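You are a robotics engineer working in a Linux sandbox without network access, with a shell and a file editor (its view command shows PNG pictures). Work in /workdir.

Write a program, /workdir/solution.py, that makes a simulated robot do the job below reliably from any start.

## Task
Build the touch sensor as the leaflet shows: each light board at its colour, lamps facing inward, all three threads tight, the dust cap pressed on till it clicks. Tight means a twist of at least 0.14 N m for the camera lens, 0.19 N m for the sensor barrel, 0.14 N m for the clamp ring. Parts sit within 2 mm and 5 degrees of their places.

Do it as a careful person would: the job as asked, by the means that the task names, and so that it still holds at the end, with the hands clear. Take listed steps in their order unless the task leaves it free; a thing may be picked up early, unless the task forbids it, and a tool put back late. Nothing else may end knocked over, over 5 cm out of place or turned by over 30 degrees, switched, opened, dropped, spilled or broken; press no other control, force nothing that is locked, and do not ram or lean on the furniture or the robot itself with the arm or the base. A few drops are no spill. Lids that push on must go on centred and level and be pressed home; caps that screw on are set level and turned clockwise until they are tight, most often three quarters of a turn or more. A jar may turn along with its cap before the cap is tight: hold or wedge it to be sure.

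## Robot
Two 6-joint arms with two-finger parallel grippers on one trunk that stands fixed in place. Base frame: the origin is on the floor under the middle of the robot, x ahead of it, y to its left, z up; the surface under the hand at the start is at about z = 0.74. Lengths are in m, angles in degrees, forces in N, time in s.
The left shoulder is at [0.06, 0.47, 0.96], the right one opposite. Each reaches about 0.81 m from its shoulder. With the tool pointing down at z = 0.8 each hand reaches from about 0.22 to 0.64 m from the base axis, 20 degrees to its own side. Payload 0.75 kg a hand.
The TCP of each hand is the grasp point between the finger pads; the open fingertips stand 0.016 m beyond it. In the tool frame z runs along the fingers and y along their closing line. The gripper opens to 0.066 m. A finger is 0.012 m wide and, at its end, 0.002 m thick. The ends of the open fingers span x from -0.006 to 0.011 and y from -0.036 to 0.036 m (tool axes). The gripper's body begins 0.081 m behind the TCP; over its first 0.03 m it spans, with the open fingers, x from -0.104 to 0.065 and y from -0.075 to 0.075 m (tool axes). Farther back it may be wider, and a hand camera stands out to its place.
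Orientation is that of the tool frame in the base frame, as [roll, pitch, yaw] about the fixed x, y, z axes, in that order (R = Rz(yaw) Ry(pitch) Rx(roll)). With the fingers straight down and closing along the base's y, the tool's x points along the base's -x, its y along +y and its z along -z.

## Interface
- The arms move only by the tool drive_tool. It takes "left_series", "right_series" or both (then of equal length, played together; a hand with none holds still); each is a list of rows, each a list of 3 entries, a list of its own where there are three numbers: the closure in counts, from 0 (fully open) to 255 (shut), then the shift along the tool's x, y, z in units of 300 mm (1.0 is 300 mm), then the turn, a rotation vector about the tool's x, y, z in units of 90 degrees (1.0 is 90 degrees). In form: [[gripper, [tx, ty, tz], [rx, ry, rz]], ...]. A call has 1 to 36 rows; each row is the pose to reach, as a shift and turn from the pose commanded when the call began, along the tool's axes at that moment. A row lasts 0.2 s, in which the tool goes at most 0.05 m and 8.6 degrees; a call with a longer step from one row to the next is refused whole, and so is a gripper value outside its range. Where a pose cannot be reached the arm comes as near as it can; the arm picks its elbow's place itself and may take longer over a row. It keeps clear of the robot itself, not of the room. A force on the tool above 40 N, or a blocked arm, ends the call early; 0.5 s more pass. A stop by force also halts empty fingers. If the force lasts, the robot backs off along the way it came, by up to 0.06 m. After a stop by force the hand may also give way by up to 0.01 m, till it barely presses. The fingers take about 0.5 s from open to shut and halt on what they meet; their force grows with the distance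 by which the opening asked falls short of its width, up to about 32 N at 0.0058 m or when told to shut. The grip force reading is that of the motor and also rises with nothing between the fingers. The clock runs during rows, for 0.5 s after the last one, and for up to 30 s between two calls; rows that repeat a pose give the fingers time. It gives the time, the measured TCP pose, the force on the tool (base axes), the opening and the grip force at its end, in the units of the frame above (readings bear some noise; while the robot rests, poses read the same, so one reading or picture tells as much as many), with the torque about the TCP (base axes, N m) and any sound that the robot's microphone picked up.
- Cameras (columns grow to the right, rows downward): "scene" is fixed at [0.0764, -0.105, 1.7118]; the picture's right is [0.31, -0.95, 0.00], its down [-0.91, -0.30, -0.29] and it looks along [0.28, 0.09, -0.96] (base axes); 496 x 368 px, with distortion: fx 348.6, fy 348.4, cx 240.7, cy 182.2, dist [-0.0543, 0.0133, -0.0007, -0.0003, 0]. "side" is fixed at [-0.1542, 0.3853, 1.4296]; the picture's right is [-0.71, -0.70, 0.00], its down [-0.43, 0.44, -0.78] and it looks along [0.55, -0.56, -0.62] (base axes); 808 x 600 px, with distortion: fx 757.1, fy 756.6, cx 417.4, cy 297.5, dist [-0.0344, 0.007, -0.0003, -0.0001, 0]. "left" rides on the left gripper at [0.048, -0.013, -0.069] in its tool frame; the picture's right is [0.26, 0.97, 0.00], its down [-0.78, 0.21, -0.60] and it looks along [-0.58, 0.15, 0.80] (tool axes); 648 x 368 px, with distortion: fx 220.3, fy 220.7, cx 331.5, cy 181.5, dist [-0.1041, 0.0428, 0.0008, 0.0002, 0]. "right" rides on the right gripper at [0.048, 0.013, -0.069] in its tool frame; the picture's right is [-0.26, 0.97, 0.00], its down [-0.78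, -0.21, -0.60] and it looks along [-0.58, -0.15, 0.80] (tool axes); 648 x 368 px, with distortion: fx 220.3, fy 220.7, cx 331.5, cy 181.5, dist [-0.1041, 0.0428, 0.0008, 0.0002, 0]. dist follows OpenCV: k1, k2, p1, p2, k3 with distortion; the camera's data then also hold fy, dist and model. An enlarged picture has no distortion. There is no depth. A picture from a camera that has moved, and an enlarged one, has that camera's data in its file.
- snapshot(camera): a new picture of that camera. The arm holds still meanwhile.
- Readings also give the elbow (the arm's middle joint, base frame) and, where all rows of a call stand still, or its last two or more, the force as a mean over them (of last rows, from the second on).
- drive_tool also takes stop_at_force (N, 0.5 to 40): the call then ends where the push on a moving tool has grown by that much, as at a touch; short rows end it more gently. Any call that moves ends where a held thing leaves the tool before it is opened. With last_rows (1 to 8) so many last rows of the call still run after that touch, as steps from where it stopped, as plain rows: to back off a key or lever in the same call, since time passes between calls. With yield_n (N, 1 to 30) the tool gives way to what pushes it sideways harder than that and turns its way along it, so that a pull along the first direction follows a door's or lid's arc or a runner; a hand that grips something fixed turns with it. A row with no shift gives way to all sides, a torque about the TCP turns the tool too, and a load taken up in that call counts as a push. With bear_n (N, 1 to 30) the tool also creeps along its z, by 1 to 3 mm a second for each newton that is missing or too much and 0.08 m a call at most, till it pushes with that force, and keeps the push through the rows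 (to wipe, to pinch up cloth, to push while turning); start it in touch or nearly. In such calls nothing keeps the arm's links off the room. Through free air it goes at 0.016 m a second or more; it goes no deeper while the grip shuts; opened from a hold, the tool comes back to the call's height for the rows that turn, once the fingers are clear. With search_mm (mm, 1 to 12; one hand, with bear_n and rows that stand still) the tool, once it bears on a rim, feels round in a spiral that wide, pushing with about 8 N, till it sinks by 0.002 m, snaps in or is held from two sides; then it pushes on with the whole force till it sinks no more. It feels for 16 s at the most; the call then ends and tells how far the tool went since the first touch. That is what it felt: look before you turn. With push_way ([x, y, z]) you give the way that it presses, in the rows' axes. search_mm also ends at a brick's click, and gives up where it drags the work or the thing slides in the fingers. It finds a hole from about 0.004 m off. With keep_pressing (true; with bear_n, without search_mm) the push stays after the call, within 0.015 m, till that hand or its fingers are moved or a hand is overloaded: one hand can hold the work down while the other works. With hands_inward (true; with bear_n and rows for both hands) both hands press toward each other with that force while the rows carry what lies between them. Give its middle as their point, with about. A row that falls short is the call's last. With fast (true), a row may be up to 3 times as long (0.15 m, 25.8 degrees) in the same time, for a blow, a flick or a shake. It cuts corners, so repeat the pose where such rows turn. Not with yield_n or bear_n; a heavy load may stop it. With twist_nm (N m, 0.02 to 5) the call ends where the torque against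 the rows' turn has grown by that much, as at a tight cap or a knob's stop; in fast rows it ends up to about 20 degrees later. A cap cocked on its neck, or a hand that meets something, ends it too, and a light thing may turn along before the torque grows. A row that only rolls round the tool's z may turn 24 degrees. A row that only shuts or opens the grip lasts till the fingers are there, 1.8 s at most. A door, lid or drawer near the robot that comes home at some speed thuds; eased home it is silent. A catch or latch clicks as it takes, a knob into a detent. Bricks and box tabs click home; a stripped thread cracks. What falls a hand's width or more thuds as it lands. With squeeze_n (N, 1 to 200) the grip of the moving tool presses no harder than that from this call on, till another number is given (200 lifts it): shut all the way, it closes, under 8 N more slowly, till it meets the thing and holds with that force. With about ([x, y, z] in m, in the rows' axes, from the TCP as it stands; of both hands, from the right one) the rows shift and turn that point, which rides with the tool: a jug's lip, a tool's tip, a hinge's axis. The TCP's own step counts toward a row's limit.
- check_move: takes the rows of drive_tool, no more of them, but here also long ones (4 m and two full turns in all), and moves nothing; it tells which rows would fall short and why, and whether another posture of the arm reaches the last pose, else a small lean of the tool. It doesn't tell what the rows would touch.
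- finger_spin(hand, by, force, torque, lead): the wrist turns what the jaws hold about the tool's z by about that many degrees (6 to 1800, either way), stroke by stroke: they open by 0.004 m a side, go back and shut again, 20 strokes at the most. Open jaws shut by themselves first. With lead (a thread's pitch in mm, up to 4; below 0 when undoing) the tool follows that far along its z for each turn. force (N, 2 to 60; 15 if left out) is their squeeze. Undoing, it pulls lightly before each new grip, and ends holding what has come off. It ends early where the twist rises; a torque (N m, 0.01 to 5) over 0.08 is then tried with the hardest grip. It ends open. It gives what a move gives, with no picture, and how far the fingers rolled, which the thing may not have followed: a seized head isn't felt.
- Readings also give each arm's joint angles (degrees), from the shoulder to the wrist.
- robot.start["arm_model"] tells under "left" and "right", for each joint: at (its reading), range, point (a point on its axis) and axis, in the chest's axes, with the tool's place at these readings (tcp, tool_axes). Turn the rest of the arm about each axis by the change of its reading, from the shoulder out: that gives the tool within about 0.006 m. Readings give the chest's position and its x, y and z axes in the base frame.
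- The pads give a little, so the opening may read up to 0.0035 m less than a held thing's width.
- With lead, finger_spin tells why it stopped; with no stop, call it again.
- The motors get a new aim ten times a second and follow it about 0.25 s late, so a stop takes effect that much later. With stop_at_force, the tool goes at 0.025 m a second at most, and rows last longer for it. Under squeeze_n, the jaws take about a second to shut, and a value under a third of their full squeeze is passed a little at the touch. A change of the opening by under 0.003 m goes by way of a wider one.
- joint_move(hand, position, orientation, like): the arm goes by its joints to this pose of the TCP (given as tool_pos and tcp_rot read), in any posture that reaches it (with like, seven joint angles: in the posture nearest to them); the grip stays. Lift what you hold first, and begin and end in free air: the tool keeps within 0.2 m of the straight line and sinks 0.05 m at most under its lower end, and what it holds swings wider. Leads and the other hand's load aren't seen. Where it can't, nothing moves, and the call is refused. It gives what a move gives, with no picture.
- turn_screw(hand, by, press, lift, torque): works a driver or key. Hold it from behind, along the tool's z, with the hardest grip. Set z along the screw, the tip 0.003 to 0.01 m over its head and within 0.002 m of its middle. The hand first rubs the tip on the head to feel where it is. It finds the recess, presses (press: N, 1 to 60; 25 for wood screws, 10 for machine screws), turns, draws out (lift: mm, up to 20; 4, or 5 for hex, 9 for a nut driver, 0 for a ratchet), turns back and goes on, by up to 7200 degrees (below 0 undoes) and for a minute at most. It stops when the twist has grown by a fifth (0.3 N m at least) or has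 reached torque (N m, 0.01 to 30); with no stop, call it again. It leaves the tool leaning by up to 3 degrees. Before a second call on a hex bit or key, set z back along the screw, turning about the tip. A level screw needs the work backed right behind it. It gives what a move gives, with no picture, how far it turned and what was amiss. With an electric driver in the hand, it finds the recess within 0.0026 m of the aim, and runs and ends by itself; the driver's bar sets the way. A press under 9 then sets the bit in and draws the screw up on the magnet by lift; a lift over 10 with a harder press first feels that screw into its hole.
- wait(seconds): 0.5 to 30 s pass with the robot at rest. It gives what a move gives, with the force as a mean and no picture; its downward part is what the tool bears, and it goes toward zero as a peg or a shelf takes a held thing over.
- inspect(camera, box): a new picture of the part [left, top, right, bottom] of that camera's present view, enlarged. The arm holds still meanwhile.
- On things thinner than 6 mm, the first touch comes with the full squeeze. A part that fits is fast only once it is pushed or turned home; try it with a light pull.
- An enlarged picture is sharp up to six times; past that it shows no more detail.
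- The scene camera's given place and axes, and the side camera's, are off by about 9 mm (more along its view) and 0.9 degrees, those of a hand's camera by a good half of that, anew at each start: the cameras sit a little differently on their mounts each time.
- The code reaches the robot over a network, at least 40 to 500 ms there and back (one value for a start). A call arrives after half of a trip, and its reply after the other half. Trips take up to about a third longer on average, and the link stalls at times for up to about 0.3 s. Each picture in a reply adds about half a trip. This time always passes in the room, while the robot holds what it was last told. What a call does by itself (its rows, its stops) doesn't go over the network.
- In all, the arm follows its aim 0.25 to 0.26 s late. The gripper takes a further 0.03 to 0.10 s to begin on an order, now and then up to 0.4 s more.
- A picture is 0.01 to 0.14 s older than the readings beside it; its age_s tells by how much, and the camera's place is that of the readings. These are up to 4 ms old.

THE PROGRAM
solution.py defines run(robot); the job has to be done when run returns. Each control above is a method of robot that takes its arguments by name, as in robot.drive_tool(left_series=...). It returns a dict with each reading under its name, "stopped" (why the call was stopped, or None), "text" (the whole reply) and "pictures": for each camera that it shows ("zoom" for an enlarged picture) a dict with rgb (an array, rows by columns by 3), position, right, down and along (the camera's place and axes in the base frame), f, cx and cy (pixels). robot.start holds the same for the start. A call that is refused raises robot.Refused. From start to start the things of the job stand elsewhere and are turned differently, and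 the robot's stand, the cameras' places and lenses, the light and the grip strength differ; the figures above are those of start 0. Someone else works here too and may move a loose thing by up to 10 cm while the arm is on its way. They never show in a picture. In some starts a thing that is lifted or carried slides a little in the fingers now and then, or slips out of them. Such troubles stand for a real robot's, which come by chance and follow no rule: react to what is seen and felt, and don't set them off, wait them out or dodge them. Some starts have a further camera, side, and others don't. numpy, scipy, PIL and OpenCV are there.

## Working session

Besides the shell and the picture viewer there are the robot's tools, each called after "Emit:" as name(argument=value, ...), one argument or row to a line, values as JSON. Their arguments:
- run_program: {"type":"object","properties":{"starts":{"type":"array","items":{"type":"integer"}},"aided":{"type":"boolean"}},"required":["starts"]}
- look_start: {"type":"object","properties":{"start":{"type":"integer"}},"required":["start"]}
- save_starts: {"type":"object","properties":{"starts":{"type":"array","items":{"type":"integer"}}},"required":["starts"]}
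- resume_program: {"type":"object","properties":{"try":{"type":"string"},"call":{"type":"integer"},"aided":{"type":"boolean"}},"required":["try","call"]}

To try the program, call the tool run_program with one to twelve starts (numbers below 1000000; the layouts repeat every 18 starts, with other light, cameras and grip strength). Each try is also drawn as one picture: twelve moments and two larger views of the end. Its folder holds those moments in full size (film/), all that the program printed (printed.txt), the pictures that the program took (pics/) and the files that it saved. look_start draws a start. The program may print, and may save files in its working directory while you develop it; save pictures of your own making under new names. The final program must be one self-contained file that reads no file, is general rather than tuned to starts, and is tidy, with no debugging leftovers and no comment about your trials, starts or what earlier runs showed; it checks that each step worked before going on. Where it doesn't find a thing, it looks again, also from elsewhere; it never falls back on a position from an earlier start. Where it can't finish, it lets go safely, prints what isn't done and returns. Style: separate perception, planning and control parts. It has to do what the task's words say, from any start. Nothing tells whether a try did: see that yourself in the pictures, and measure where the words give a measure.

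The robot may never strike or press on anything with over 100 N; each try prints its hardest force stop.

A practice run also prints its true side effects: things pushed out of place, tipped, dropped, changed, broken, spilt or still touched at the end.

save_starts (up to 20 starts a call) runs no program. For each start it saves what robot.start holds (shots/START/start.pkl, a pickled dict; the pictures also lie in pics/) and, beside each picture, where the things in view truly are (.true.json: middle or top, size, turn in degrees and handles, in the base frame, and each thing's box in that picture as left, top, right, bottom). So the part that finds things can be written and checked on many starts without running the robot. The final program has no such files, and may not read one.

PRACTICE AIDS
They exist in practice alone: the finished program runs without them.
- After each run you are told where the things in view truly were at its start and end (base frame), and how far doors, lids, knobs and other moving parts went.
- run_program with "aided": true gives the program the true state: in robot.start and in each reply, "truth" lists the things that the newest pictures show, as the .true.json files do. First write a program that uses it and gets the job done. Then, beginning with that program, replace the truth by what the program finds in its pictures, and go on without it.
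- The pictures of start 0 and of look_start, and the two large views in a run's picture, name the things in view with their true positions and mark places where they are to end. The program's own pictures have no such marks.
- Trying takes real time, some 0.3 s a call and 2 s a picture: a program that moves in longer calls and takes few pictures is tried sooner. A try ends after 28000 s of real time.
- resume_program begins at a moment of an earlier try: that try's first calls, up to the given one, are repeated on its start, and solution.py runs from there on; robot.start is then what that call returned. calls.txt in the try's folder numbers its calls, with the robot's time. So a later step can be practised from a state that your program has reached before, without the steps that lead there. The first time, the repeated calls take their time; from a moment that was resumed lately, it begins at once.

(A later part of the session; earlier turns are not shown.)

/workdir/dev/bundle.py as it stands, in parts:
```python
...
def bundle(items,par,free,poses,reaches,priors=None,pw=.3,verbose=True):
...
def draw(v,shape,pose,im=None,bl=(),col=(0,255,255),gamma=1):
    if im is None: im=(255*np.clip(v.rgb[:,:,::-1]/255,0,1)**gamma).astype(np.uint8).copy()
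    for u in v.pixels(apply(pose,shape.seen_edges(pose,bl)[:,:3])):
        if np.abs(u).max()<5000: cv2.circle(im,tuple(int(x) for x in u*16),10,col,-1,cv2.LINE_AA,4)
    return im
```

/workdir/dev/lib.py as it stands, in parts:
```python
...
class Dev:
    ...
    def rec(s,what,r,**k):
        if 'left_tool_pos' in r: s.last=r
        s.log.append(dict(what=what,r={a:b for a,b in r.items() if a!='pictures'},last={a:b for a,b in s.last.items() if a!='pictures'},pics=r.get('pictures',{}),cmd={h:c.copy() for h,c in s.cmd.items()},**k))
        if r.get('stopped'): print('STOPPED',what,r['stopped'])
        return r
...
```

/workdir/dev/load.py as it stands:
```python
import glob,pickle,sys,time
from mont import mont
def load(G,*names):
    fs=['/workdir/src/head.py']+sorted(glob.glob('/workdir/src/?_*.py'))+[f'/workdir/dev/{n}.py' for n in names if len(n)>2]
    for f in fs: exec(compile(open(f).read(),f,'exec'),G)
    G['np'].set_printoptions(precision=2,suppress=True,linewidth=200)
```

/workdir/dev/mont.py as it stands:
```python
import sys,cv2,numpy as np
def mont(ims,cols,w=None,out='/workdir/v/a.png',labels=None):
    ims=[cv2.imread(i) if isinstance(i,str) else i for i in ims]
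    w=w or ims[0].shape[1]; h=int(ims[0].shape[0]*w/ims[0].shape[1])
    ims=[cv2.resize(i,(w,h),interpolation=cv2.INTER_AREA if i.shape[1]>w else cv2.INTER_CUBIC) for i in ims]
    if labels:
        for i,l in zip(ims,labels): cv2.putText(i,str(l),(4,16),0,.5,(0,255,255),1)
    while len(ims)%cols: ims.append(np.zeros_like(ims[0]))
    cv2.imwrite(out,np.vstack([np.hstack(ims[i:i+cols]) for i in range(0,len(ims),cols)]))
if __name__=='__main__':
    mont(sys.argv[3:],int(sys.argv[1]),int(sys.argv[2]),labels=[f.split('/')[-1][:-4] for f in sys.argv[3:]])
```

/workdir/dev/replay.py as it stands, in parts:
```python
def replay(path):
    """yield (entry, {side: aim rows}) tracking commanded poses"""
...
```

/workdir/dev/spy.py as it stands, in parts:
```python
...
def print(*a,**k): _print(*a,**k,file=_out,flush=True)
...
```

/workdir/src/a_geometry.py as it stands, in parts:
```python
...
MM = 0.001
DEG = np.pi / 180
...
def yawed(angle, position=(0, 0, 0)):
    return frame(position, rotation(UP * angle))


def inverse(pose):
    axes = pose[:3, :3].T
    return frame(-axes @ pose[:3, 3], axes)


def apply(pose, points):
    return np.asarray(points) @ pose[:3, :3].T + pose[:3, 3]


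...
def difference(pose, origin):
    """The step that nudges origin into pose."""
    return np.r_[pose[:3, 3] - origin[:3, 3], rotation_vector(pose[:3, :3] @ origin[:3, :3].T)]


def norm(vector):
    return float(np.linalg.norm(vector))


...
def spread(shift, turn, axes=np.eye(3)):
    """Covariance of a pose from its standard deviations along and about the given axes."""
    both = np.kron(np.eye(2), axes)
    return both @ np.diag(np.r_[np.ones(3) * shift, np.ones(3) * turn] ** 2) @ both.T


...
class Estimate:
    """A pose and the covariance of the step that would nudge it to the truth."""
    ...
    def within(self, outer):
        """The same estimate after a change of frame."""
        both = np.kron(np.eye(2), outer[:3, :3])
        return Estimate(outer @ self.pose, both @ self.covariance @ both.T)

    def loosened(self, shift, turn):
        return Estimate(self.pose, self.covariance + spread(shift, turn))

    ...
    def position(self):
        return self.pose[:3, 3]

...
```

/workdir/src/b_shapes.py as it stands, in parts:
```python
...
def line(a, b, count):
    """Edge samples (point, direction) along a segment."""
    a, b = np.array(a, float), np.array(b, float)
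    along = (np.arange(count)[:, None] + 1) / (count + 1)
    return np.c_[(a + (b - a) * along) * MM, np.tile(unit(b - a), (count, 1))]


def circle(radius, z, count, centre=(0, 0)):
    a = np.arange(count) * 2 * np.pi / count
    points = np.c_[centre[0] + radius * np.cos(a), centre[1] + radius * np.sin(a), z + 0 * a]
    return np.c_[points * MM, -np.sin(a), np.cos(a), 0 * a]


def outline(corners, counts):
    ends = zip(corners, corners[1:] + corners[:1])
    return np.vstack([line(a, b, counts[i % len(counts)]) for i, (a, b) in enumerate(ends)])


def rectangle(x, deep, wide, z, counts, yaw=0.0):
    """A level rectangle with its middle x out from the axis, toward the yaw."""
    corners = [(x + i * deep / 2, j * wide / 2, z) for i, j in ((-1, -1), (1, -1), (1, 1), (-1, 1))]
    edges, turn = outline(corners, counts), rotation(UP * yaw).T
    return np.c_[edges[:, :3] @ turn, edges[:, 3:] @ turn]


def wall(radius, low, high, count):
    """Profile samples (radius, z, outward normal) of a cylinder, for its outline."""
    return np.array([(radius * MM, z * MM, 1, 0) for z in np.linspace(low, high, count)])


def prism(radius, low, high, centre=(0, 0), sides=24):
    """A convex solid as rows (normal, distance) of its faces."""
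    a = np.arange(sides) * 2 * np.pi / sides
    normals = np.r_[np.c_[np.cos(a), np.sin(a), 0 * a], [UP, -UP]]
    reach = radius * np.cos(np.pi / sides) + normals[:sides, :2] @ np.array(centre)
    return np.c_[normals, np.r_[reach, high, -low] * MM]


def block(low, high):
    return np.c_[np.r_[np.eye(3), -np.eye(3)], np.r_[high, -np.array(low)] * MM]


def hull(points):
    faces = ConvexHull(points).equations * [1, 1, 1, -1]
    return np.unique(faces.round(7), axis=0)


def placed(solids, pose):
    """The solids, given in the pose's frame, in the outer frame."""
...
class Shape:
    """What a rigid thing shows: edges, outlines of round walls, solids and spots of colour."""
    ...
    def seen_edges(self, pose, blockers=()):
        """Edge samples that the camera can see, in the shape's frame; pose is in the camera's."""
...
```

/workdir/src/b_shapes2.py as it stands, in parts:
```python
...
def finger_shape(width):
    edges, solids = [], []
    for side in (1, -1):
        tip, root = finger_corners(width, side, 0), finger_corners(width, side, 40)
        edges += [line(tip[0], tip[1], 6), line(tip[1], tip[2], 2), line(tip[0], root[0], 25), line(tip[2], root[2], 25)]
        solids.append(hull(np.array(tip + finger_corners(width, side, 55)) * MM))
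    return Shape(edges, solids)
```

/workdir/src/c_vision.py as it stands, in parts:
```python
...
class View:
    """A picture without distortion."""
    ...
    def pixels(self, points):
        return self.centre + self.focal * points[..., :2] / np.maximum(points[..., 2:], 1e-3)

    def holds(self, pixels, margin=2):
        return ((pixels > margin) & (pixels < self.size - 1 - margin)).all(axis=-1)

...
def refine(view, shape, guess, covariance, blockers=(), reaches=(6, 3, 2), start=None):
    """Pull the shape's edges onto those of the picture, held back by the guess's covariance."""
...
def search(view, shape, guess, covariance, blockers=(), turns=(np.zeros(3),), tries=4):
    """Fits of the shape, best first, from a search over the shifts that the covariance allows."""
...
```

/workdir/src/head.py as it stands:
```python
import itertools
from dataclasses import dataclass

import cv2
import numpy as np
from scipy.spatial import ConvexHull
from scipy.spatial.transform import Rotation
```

Emit:
run_program(
  starts=[2,12],
  aided=true,
)

```text
start 2: the program ran to its end; ended at 247 s after 147 calls; force stops 1, the hardest at 40 N; side effects: none; picture: runs/012_start2/film.png
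truly, at the start (base frame, m): camera module middle [0.535, 0.13, 0.751], turned 159.0 degrees; diffuser ring middle [0.509, 0.004, 0.746], turned -34.0 degrees; red light board middle [0.342, 0.102, 0.76], turned -90.0 degrees; green light board middle [0.342, 0.198, 0.76], turned -90.0 degrees; blue light board middle [0.342, 0.15, 0.76], turned -90.0 degrees; clear window middle [0.469, 0.089, 0.746], turned 138.0 degrees; gel dome middle [0.35, -0.166, 0.749], turned -79.0 degrees; camera lens middle [0.357, -0.246, 0.746], turned 56.0 degrees; sensor barrel middle [0.415, 0.283, 0.761], turned 161.0 degrees; clamp ring middle [0.343, -0.08, 0.749], turned 136.0 degrees; dust cap middle [0.441, -0.187, 0.749], turned 31.0 degrees; tennis ball middle [0.523, 0.255, 0.777], turned -90.0 degrees; orange plug middle [0.444, 0.358, 0.746], turned -90.0 degrees; orange lead middle [0.346, 0.4, 0.743]; orange plug middle [0.444, 0.442, 0.746], turned -90.0 degrees
truly, at the end (base frame, m): camera module middle [0.535, 0.13, 0.751], turned 159.0 degrees; diffuser ring middle [0.509, 0.004, 0.746], turned -34.0 degrees; red light board middle [0.342, 0.102, 0.76], turned -90.0 degrees; green light board middle [0.342, 0.198, 0.76], turned -90.0 degrees; blue light board middle [0.342, 0.15, 0.76], turned -90.0 degrees; clear window middle [0.469, 0.089, 0.746], turned 138.0 degrees; gel dome middle [0.35, -0.166, 0.749], turned -79.0 degrees; camera lens middle [0.357, -0.246, 0.746], turned 56.0 degrees; sensor barrel middle [0.415, 0.283, 0.761], turned 161.0 degrees; clamp ring middle [0.343, -0.08, 0.749], turned 136.0 degrees; dust cap middle [0.441, -0.187, 0.749], turned 31.0 degrees; green lead middle [0.346, 0.543, 0.743]; green plug middle [0.445, 0.585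, 0.747], turned -90.0 degrees; white plug middle [0.444, 0.645, 0.746], turned -90.0 degrees; green plug middle [0.445, 0.501, 0.747], turned -90.0 degrees; orange lead middle [0.346, 0.4, 0.743]
real 262 s, cpu 5 s

start 12: the program ran to its end; ended at 272 s after 150 calls; force stops 0; side effects: none; picture: runs/012_start12/film.png
truly, at the start (base frame, m): camera module middle [0.34, -0.23, 0.751], turned -179.0 degrees; diffuser ring middle [0.326, 0.006, 0.746], turned 76.0 degrees; red light board middle [0.342, 0.102, 0.76], turned -90.0 degrees; green light board middle [0.342, 0.198, 0.76], turned -90.0 degrees; blue light board middle [0.342, 0.15, 0.76], turned -90.0 degrees; clear window middle [0.397, -0.186, 0.746], turned -31.0 degrees; gel dome middle [0.289, -0.168, 0.749], turned 80.0 degrees; camera lens middle [0.541, -0.126, 0.746], turned -13.0 degrees; sensor barrel middle [0.482, 0.146, 0.761], turned 87.0 degrees; clamp ring middle [0.389, -0.079, 0.749], turned 92.0 degrees; dust cap middle [0.482, -0.226, 0.749], turned 153.0 degrees; tennis ball middle [0.523, 0.255, 0.777], turned -90.0 degrees; orange plug middle [0.444, 0.358, 0.746], turned -90.0 degrees; orange lead middle [0.346, 0.4, 0.743]; orange plug middle [0.444, 0.442, 0.746], turned -90.0 degrees; sensor leaflet middle [0.684, -0.013, 0.873], turned -87.0 degrees
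truly, at the end (base frame, m): camera module middle [0.34, -0.23, 0.751], turned -179.0 degrees; diffuser ring middle [0.326, 0.006, 0.746], turned 76.0 degrees; red light board middle [0.342, 0.102, 0.76], turned -90.0 degrees; green light board middle [0.342, 0.198, 0.76], turned -90.0 degrees; blue light board middle [0.342, 0.15, 0.76], turned -90.0 degrees; clear window middle [0.397, -0.186, 0.746], turned -31.0 degrees; gel dome middle [0.289, -0.168, 0.749], turned 80.0 degrees; camera lens middle [0.541, -0.126, 0.746], turned -13.0 degrees; sensor barrel middle [0.482, 0.146, 0.761], turned 87.0 degrees; clamp ring middle [0.389, -0.079, 0.749], turned 92.0 degrees; dust cap middle [0.482, -0.226, 0.749], turned 153.0 degrees; green lead middle [0.346, 0.543, 0.743]; green plug middle [0.445, 0.585, 0.747], turned -90.0 degrees; white plug middle [0.444, 0.645, 0.746], turned -90.0 degrees; green plug middle [0.445, 0.501, 0.747], turned -90.0 degrees; orange lead middle [0.346, 0.4, 0.743]
real 281 s, cpu 5 s
```

```bash
cd /workdir; ls runs | tail -2
```

```text
012_start12
012_start2
```

```bash
cd /workdir; cat > /tmp/d.py <<'E'
import sys; sys.path.insert(0,'/workdir/dev')
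from load import *; load(globals(),'replay')
D=[]
for st in(2,12):
    s0,L=replay(f'runs/012_start{st}/log.pkl')
    for e in L:
        if e['tag']=='call' and e['r']['stopped']: print(st,e['n'],e['r']['stopped'],e['r']['left_tool_pos'],e['r']['left_tcp_rot'],e['r']['left_wrist_force'])
        if e['tag'] in('part','rack'): e['st']=st; D.append(e)
pickle.dump(D,open('dev/parts.pkl','wb'))
def im(e):
    a=e['pic']['rgb'][:,:,::-1]; return cv2.resize(a[:,90:-90],(324,258),interpolation=cv2.INTER_AREA)
P=[e for e in D if e['tag']=='part' and e['st']==2 and 'board' not in e['name']]
mont([im(e) for e in P[:16]],4); mont([im(e) for e in P[16:]],4,out='v/b.png')
E
python3 /tmp/d.py
```

```text
2 72 stopped in row 4 (left hand): the force on the tool passed its limit at 40 N (the readings are from after the stop); the commanded pose is now the measured one [0.4138, 0.1437, 0.9408] [173.7, 47.5, -103.7] [20.3, -27.8, 0.7]
```

View /workdir/v/a.png

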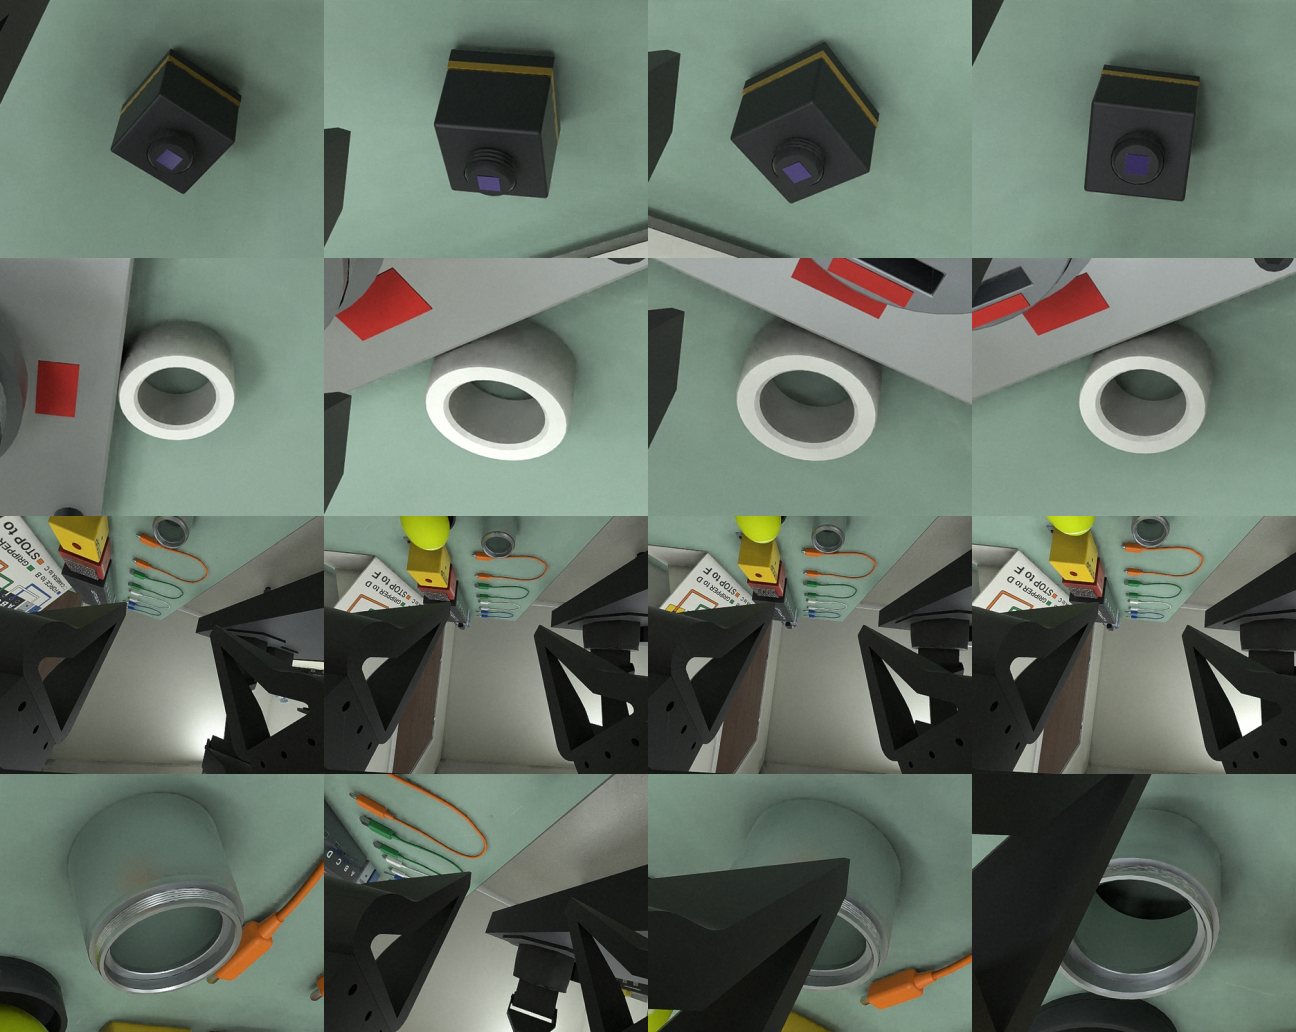

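View /workdir/v/b.png

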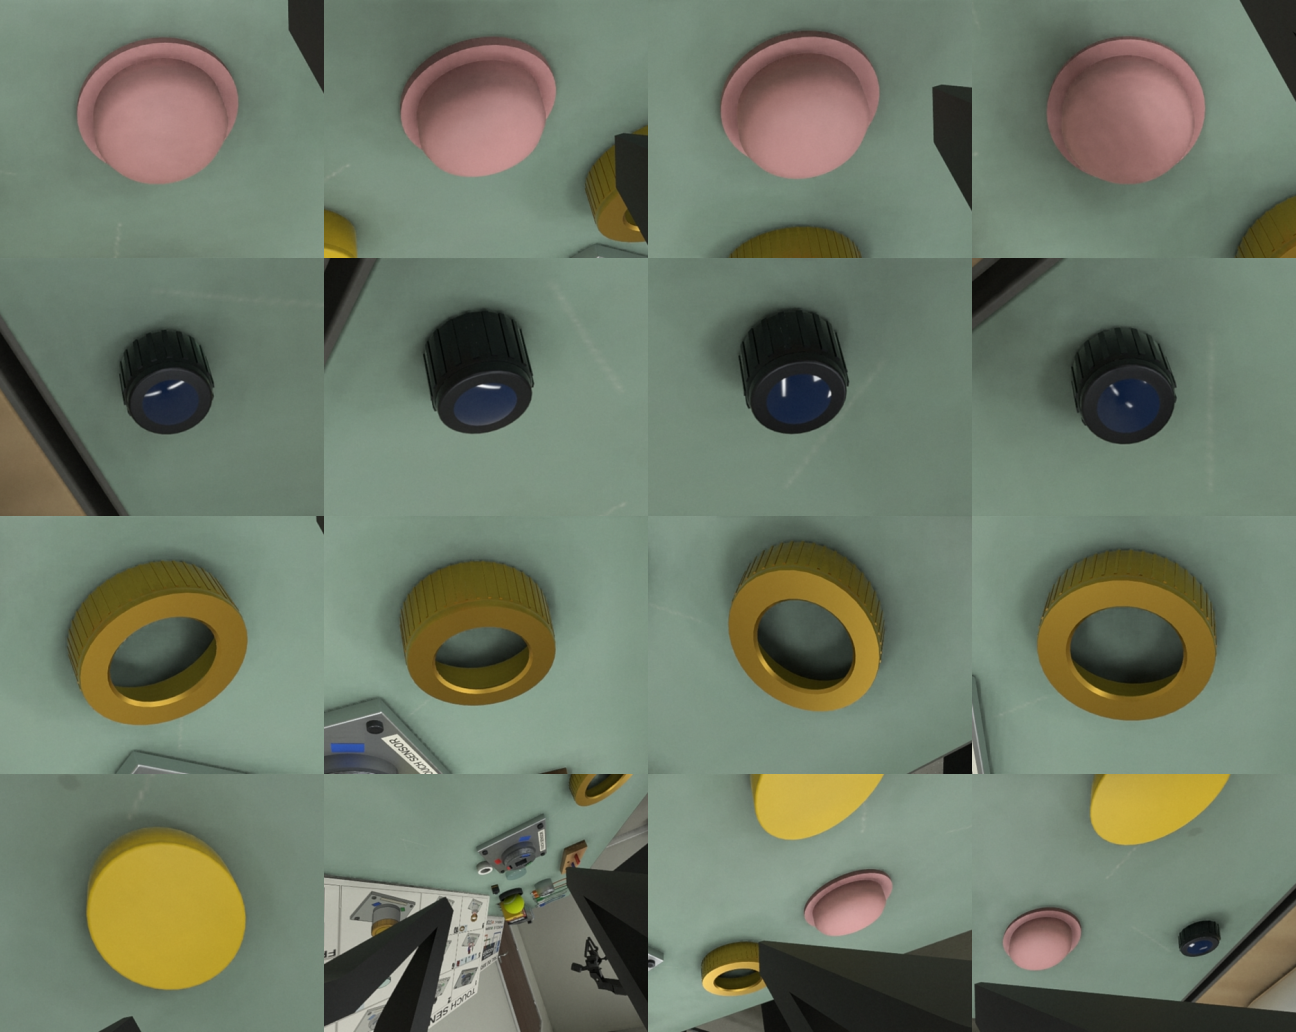

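```bash
cd /workdir; cat > /tmp/d.py <<'E'
import sys; sys.path.insert(0,'/workdir/dev')
from load import *; load(globals(),'replay')
D=pickle.load(open('dev/parts.pkl','rb'))
s0,L=replay(f'runs/012_start2/log.pkl'); seen=set()
for e in L:
    if e['tag']=='call':
        for l in e['r']['text'].split('\n'):
            if not l.startswith(('t:','left_','right_','chest')) and 'times' not in l and 'allow' not in l and l[:40] not in seen: seen.add(l[:40]); print(e['n'],l)
def im(e):
    a=e['pic']['rgb'][:,:,::-1]; return cv2.resize(a[:,90:-90],(324,258),interpolation=cv2.INTER_AREA)
P=[e for e in D if e['tag']=='part' and e['st']==12 and any(k in e['name'] for k in('board','window','barrel'))]
mont([im(e) for e in P[:16]]+[im(e) for e in D if e['tag']=='rack'][:4],4)
E
python3 /tmp/d.py
```

```text
50 left hand out of reach, approached as far as the arm can: row 13 (row 13: joint 6 at its end (1 is at the shoulder); short by 0.008 m and 7.0 degrees)
72 stops so far: 1, the hardest at 40 N
72 stopped in row 4 (left hand): the force on the tool passed its limit at 40 N (the readings are from after the stop); the commanded pose is now the measured one
128 right hand out of reach, approached as far as the arm can: row 10 (row 10: joint 4 at its end (1 is at the shoulder); short by 0.003 m and 7.0 degrees)
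```

View /workdir/v/a.png

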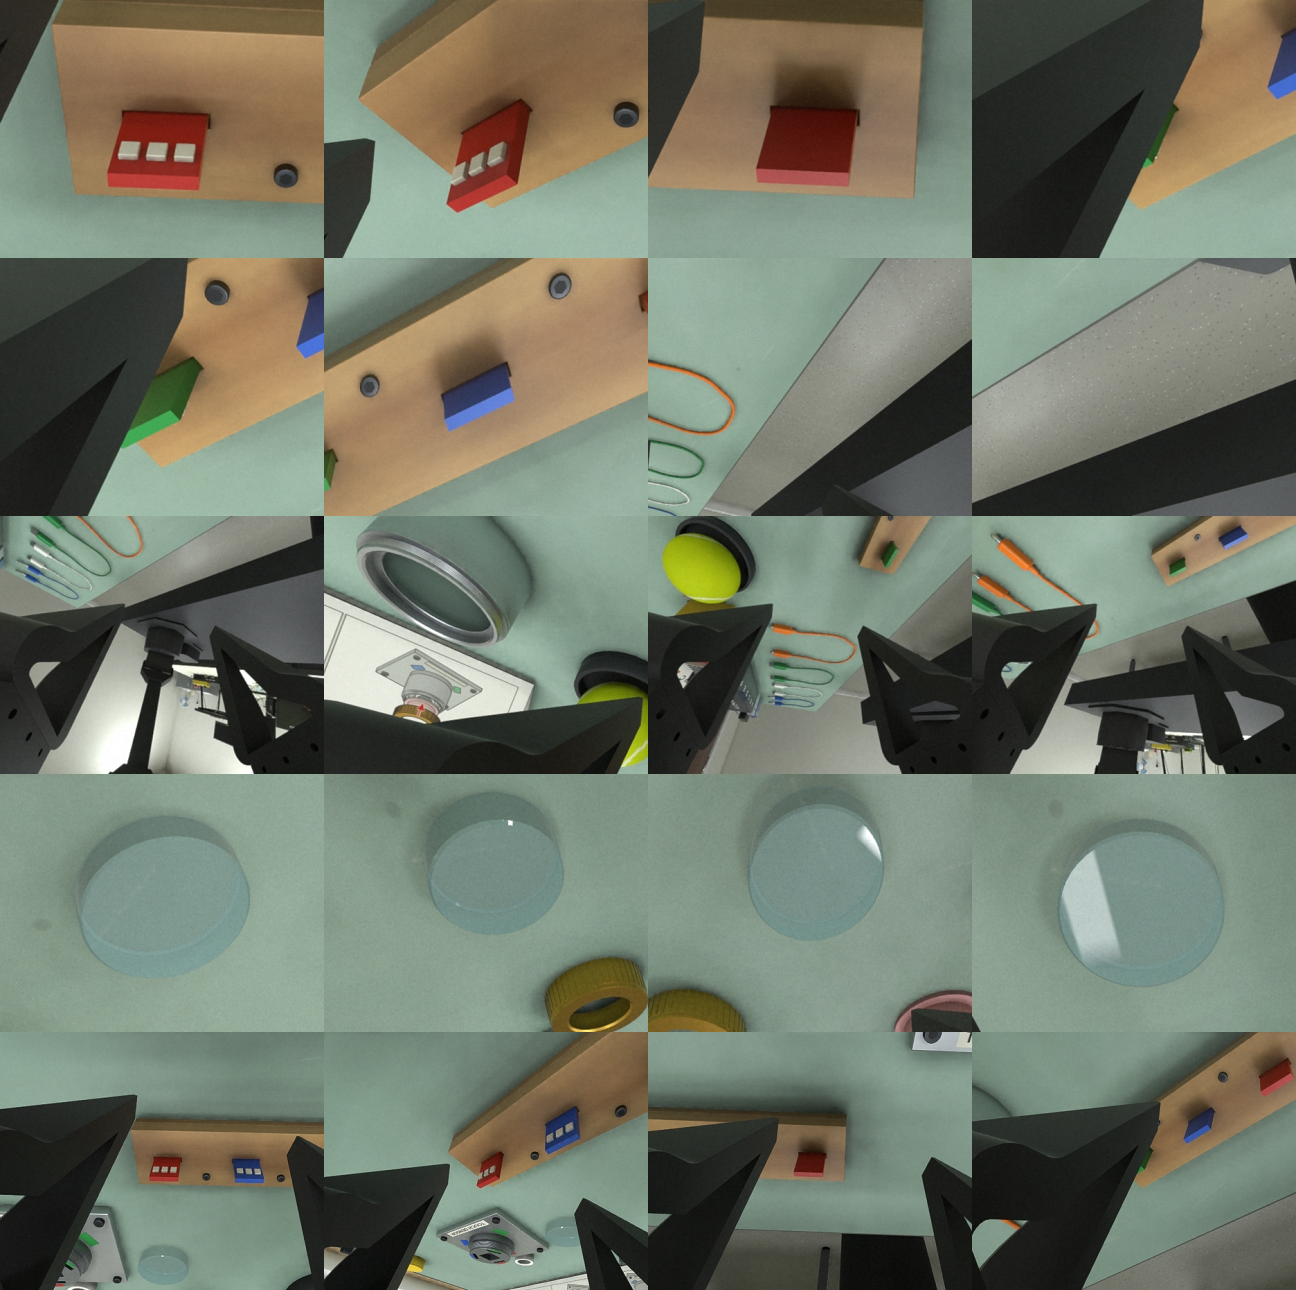

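```bash
cd /workdir; cat > dev/fitparts.py <<'E'
import sys; sys.path.insert(0,'/workdir/dev')
from load import *; load(globals(),'bundle')
def rounded(r,z0,dr,dz,count,a0=5,a1=85):
    a=np.linspace(a0,a1,count)*DEG; n=np.c_[np.cos(a)/dr,np.sin(a)/dz]; n/=np.linalg.norm(n,axis=1)[:,None]
    return np.c_[(r-dr+dr*np.cos(a))*MM,(z0+dz*np.sin(a))*MM,n]
def tube(inner,outer,low,high,sides=16):
    a=np.arange(sides+1)*2*np.pi/sides
    return [hull(np.array([(r*np.cos(b),r*np.sin(b),z) for r in(inner/np.cos(np.pi/sides),outer) for b in a[i:i+2] for z in(low,high)])*MM) for i in range(sides)]
def uprights(deep,wide,low,high,count): return np.vstack([line((i*deep/2,j*wide/2,low),(i*deep/2,j*wide/2,high),count) for i in(1,-1) for j in(1,-1)])
def module(p):
    w=p['w']; return Shape([rectangle(0,p['wt'],p['wt'],p['h'],(8,8)),uprights(p['wu'],p['wu'],5,p['h'],6),rectangle(0,w,w,p['z0'],(6,6)),rectangle(0,p['wb'],p['wb'],p['b0'],(6,6)),rectangle(0,p['wb'],p['wb'],p['b1'],(6,6)),circle(p['rn'],p['hn'],12),rectangle(0,p['s'],p['s'],p['hs'],(3,3))],[block((-8.8,-8.8,0),(8.8,8.8,p['h']-.1)),prism(4,0,p['hn']-.1)])
def lens(p): return Shape([circle(p['rt'],p['h'],36),circle(p['rg'],p['hg'],24),circle(p['rb'],p['zb'],24)],[prism(p['rt']-.2,0,p['hg']-.1),prism(7.6,.5,10)],[wall(p['r'],2,10,7)])
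def ring(p): return Shape([circle(p['rt'],p['h'],40),circle(p['ri'],p['hi'],30),circle(p['rc'],p['h'],20),circle(p['r'],0.2,30),circle(p['rj'],p['zj'],20)],tube(9.9,12.7,0.2,p['h']-.1)+tube(8.8,10,1,10.8),[wall(p['r'],1.5,10.5,6)])
def barrel(p): return Shape([circle(p['rt'],p['h'],48),circle(p['ri'],p['hi'],40),circle(p['rl'],p['hl'],36),circle(p['rs'],p['hs'],36),circle(p['r'],p['z0'],40)],tube(25,28.2,.5,p['hs']-.3)+tube(24.5,25.5,30,p['h']-.2),[wall(p['r'],3,30,12)])
def window(p): return Shape([circle(p['r'],p['h'],48),circle(p['rb'],p['z0'],48)],[],[wall(p['r'],2,10,4)])
def dome(p): return Shape([circle(p['r'],p['hf'],48),circle(p['r'],p['z0'],36),circle(p['rd'],p['hf'],24)],[prism(22.2,0.3,p['hf']-.1),prism(p['rd']-.2,0,p['z1']),prism(p['rd']-3,0,p['z1']+p['dz']*.6)],[wall(p['rd'],4,p['z1'],3),rounded(p['rd'],p['z1'],p['dr'],p['dz'],22)])
def clamp(p): return Shape([circle(p['rt'],p['h'],56),circle(p['ri'],p['hi'],36),circle(p['rc'],p['h'],20),circle(p['ri'],p['hl'],24),circle(p['rb'],p['z0'],40)],tube(26.5,28.7,0.3,p['h']-.1)+tube(19.6,27,p['hl']+.1,p['hi']-.1),[wall(p['r'],2,15,7)])
def cap(p): return Shape([circle(p['rt'],p['h'],56),circle(p['r'],p['z0'],40)],[prism(21.4,0.3,p['h']-.1)],[wall(p['r'],2,15,7)])
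def board(p):
    t,w,h=p['t'],p['w'],p['h']; E=[rectangle(0,t,w,h,(3,10)),uprights(t,w,p['lo'],h,10)]; S=[block((-t/2+.1,-w/2+.1,0),(t/2-.1,w/2-.1,h-.1)),block((-15,-20,0),(15,20,p['lo']))]
    for y in(-p['dy'],0,p['dy']):
        x=-t/2-p['lx']; a,b,c=p['lw']/2,p['l0'],p['l1']
        E.append(outline([(x,y-a,b),(x,y+a,b),(x,y+a,c),(x,y-a,c)],(2,2))); E.append(line((-t/2,y-a,c),(-t/2,y+a,c),2)); S.append(block((x+.1,y-a+.1,b+.1),(0,y+a-.1,c-.1)))
    return Shape(E,S)
SPEC={'camera module':(module,dict(w=18,wt=17.8,wu=17.9,h=18,z0=.2,wb=18.2,b0=2.3,b1=4,rn=4.3,hn=22,s=4,hs=22)),
'camera lens':(lens,dict(rt=7.4,h=11.8,rg=5.3,hg=11.8,rb=7.9,zb=.5,r=8)),
'diffuser ring':(ring,dict(rt=12.9,h=12,ri=8.7,hi=11,rc=9.7,r=13,rj=8.7,zj=1)),
'sensor barrel':(barrel,dict(rt=26,h=42,ri=23.7,hi=41,rl=20.5,hl=35,rs=28.3,hs=34,r=28.5,z0=.3)),
'clear window':(window,dict(r=23,h=12,rb=23,z0=0.1)),
'gel dome':(dome,dict(r=22.5,hf=3,z0=0.1,rd=17.5,z1=9,dr=12,dz=10)),
'clamp ring':(clamp,dict(rt=29,h=18,ri=19,hi=17,rc=20,hl=12,rb=29.3,z0=.5,r=29.5)),
'dust cap':(cap,dict(rt=21.6,h=17.3,r=22,z0=.2)),
'board':(board,dict(t=3,w=16,h=29,lo=11,dy=4.6,lx=1,lw=3.2,l0=21.5,l1=25.5))}
D=pickle.load(open('dev/parts.pkl','rb'))
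def fit(key,free=None,show=8,**over):
    make,par=SPEC[key]; par={**par,**over}; items=[];poses=[];pri=[];cams=[]
    for e in D:
        if e['tag']!='part' or key not in e['name']: continue
        v=View(e['pic']); t=e['t']; P=e['P'].copy(); P[2]=t['foot_top_z'][0]-.74
        M=yawed(t['yaw']*DEG if key=='camera module' else 0,P+([.001,0,0]))
        est=Estimate(M,spread([1.5*MM,1.5*MM,.3*MM if key!='board' else .7*MM],np.array([.15,.15,1.5])*DEG*(1 if key!='board' else 5))).within(inverse(e['camera']))
        if not v.holds(v.pixels(est.position),40) or est.position[2]>.2 or est.position[2]<.03 or v.focal<300: continue
        bl=placed(finger_shape(e['width']).solids,inverse(e['mount']))
        f=search(v,make(par),est.pose,est.loosened(.7*MM,0).covariance,bl)[0]
        if f.count<40 or f.support<.25: continue
        items.append((v,len(poses),make,bl)); poses.append(f.pose); pri.append((est.pose,est.covariance)); cams.append((e['camera'],M))
    par,poses=bundle(items,par,free or list(par),poses,[10,8,6,4,3,3,2],pri,pw=.5)
    print(key,len(items),'support',np.array([refine(v,make(par),poses[g],spread(.002,1*DEG),bl,(2,2)).support for v,g,_,bl in items]))
    print('  offs',' '.join(str((difference(C@P,M)[:3]/MM).round(1)) for (C,M),P in zip(cams,poses)))
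    ims=[draw(v,make(par),poses[g],bl=bl,gamma=.6) for v,g,_,bl in items]
    out=[]
    for im,(v,g,_,_) in list(zip(ims,items))[:show]:
        U=v.pixels(apply(poses[g],make(par).seen_edges(poses[g])[:,:3])); c=(U.min(0)+U.max(0))/2; r=(U.max(0)-U.min(0)).max()/2+10; k=160/r
        out.append(cv2.warpAffine(im,np.array([[k,0,160-k*c[0]],[0,k,160-k*c[1]]]),(320,320),flags=cv2.INTER_CUBIC))
    while len(out)<show: out.append(np.zeros((320,320,3),np.uint8))
    return out
if __name__=='__main__':
    ims=[]
    for k in sys.argv[1:]: ims+=fit([s for s in SPEC if k in s][0],show=4)
    mont(ims,4)
E
python3 dev/fitparts.py module lens diffuser board
```

```text
median res 0.224 n 851 {'w': 17.61, 'wt': 17.84, 'wu': 17.73, 'h': 16.83, 'z0': 0.27, 'wb': 17.95, 'b0': 0.53, 'b1': 3.05, 'rn': 3.78, 'hn': 21.23, 's': 3.72, 'hs': 21.32}
camera module 8 support [0.76 0.76 0.8  0.82 0.79 0.7  0.66 0.79]
  offs [ 0.4  0.6 -0.2] [0.2 0.9 0.1] [ 0.2  0.1 -0.4] [ 0.3  0.4 -0.1] [-0.9 -0.6  0.1] [-0.9 -0.2  0.1] [-1.2 -0.8  0.1] [-1.3 -1.2  0.3]
median res 0.429 n 194 {'rt': 7.51, 'h': 9.41, 'rg': 5.1, 'hg': 9.49, 'rb': 8.13, 'zb': -2.8, 'r': 8.34}
camera lens 4 support [0.59 0.61 0.69 0.7 ]
  offs [0.1 0.7 0. ] [-2.2 -0.3 -0.2] [0.7 2.  0.1] [1.3 2.2 0.1]
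median res 0.087 n 850 {'rt': 12.62, 'h': 11.54, 'ri': 8.67, 'hi': 10.72, 'rc': 9.48, 'r': 12.91, 'rj': 8.71, 'zj': 0.35}
diffuser ring 7 support [0.82 0.86 0.84 0.86 0.86 0.87 0.94]
  offs [-0.4  1.5  0.1] [-0.3  0.2 -0.2] [-0.3  0.9 -0.1] [ 1.1  1.8 -0. ] [-0.   1.2 -0.2] [-0.4  0.7 -0.1] [-0.1  1.6  0.2]
median res 0.072 n 456 {'t': 3.06, 'w': 15.99, 'h': 28.08, 'lo': 11.04, 'dy': 5.0, 'lx': 1.2, 'lw': 3.45, 'l0': 20.15, 'l1': 23.96}
board 6 support [0.96 0.94 0.99 0.92 0.93 0.96]
  offs [0.8 0.2 0.1] [1.4 0.8 0.1] [ 1.   0.6 -0.3] [0.5 0.8 0.1] [1.4 0.4 0. ] [1.5 0.2 0. ]
```

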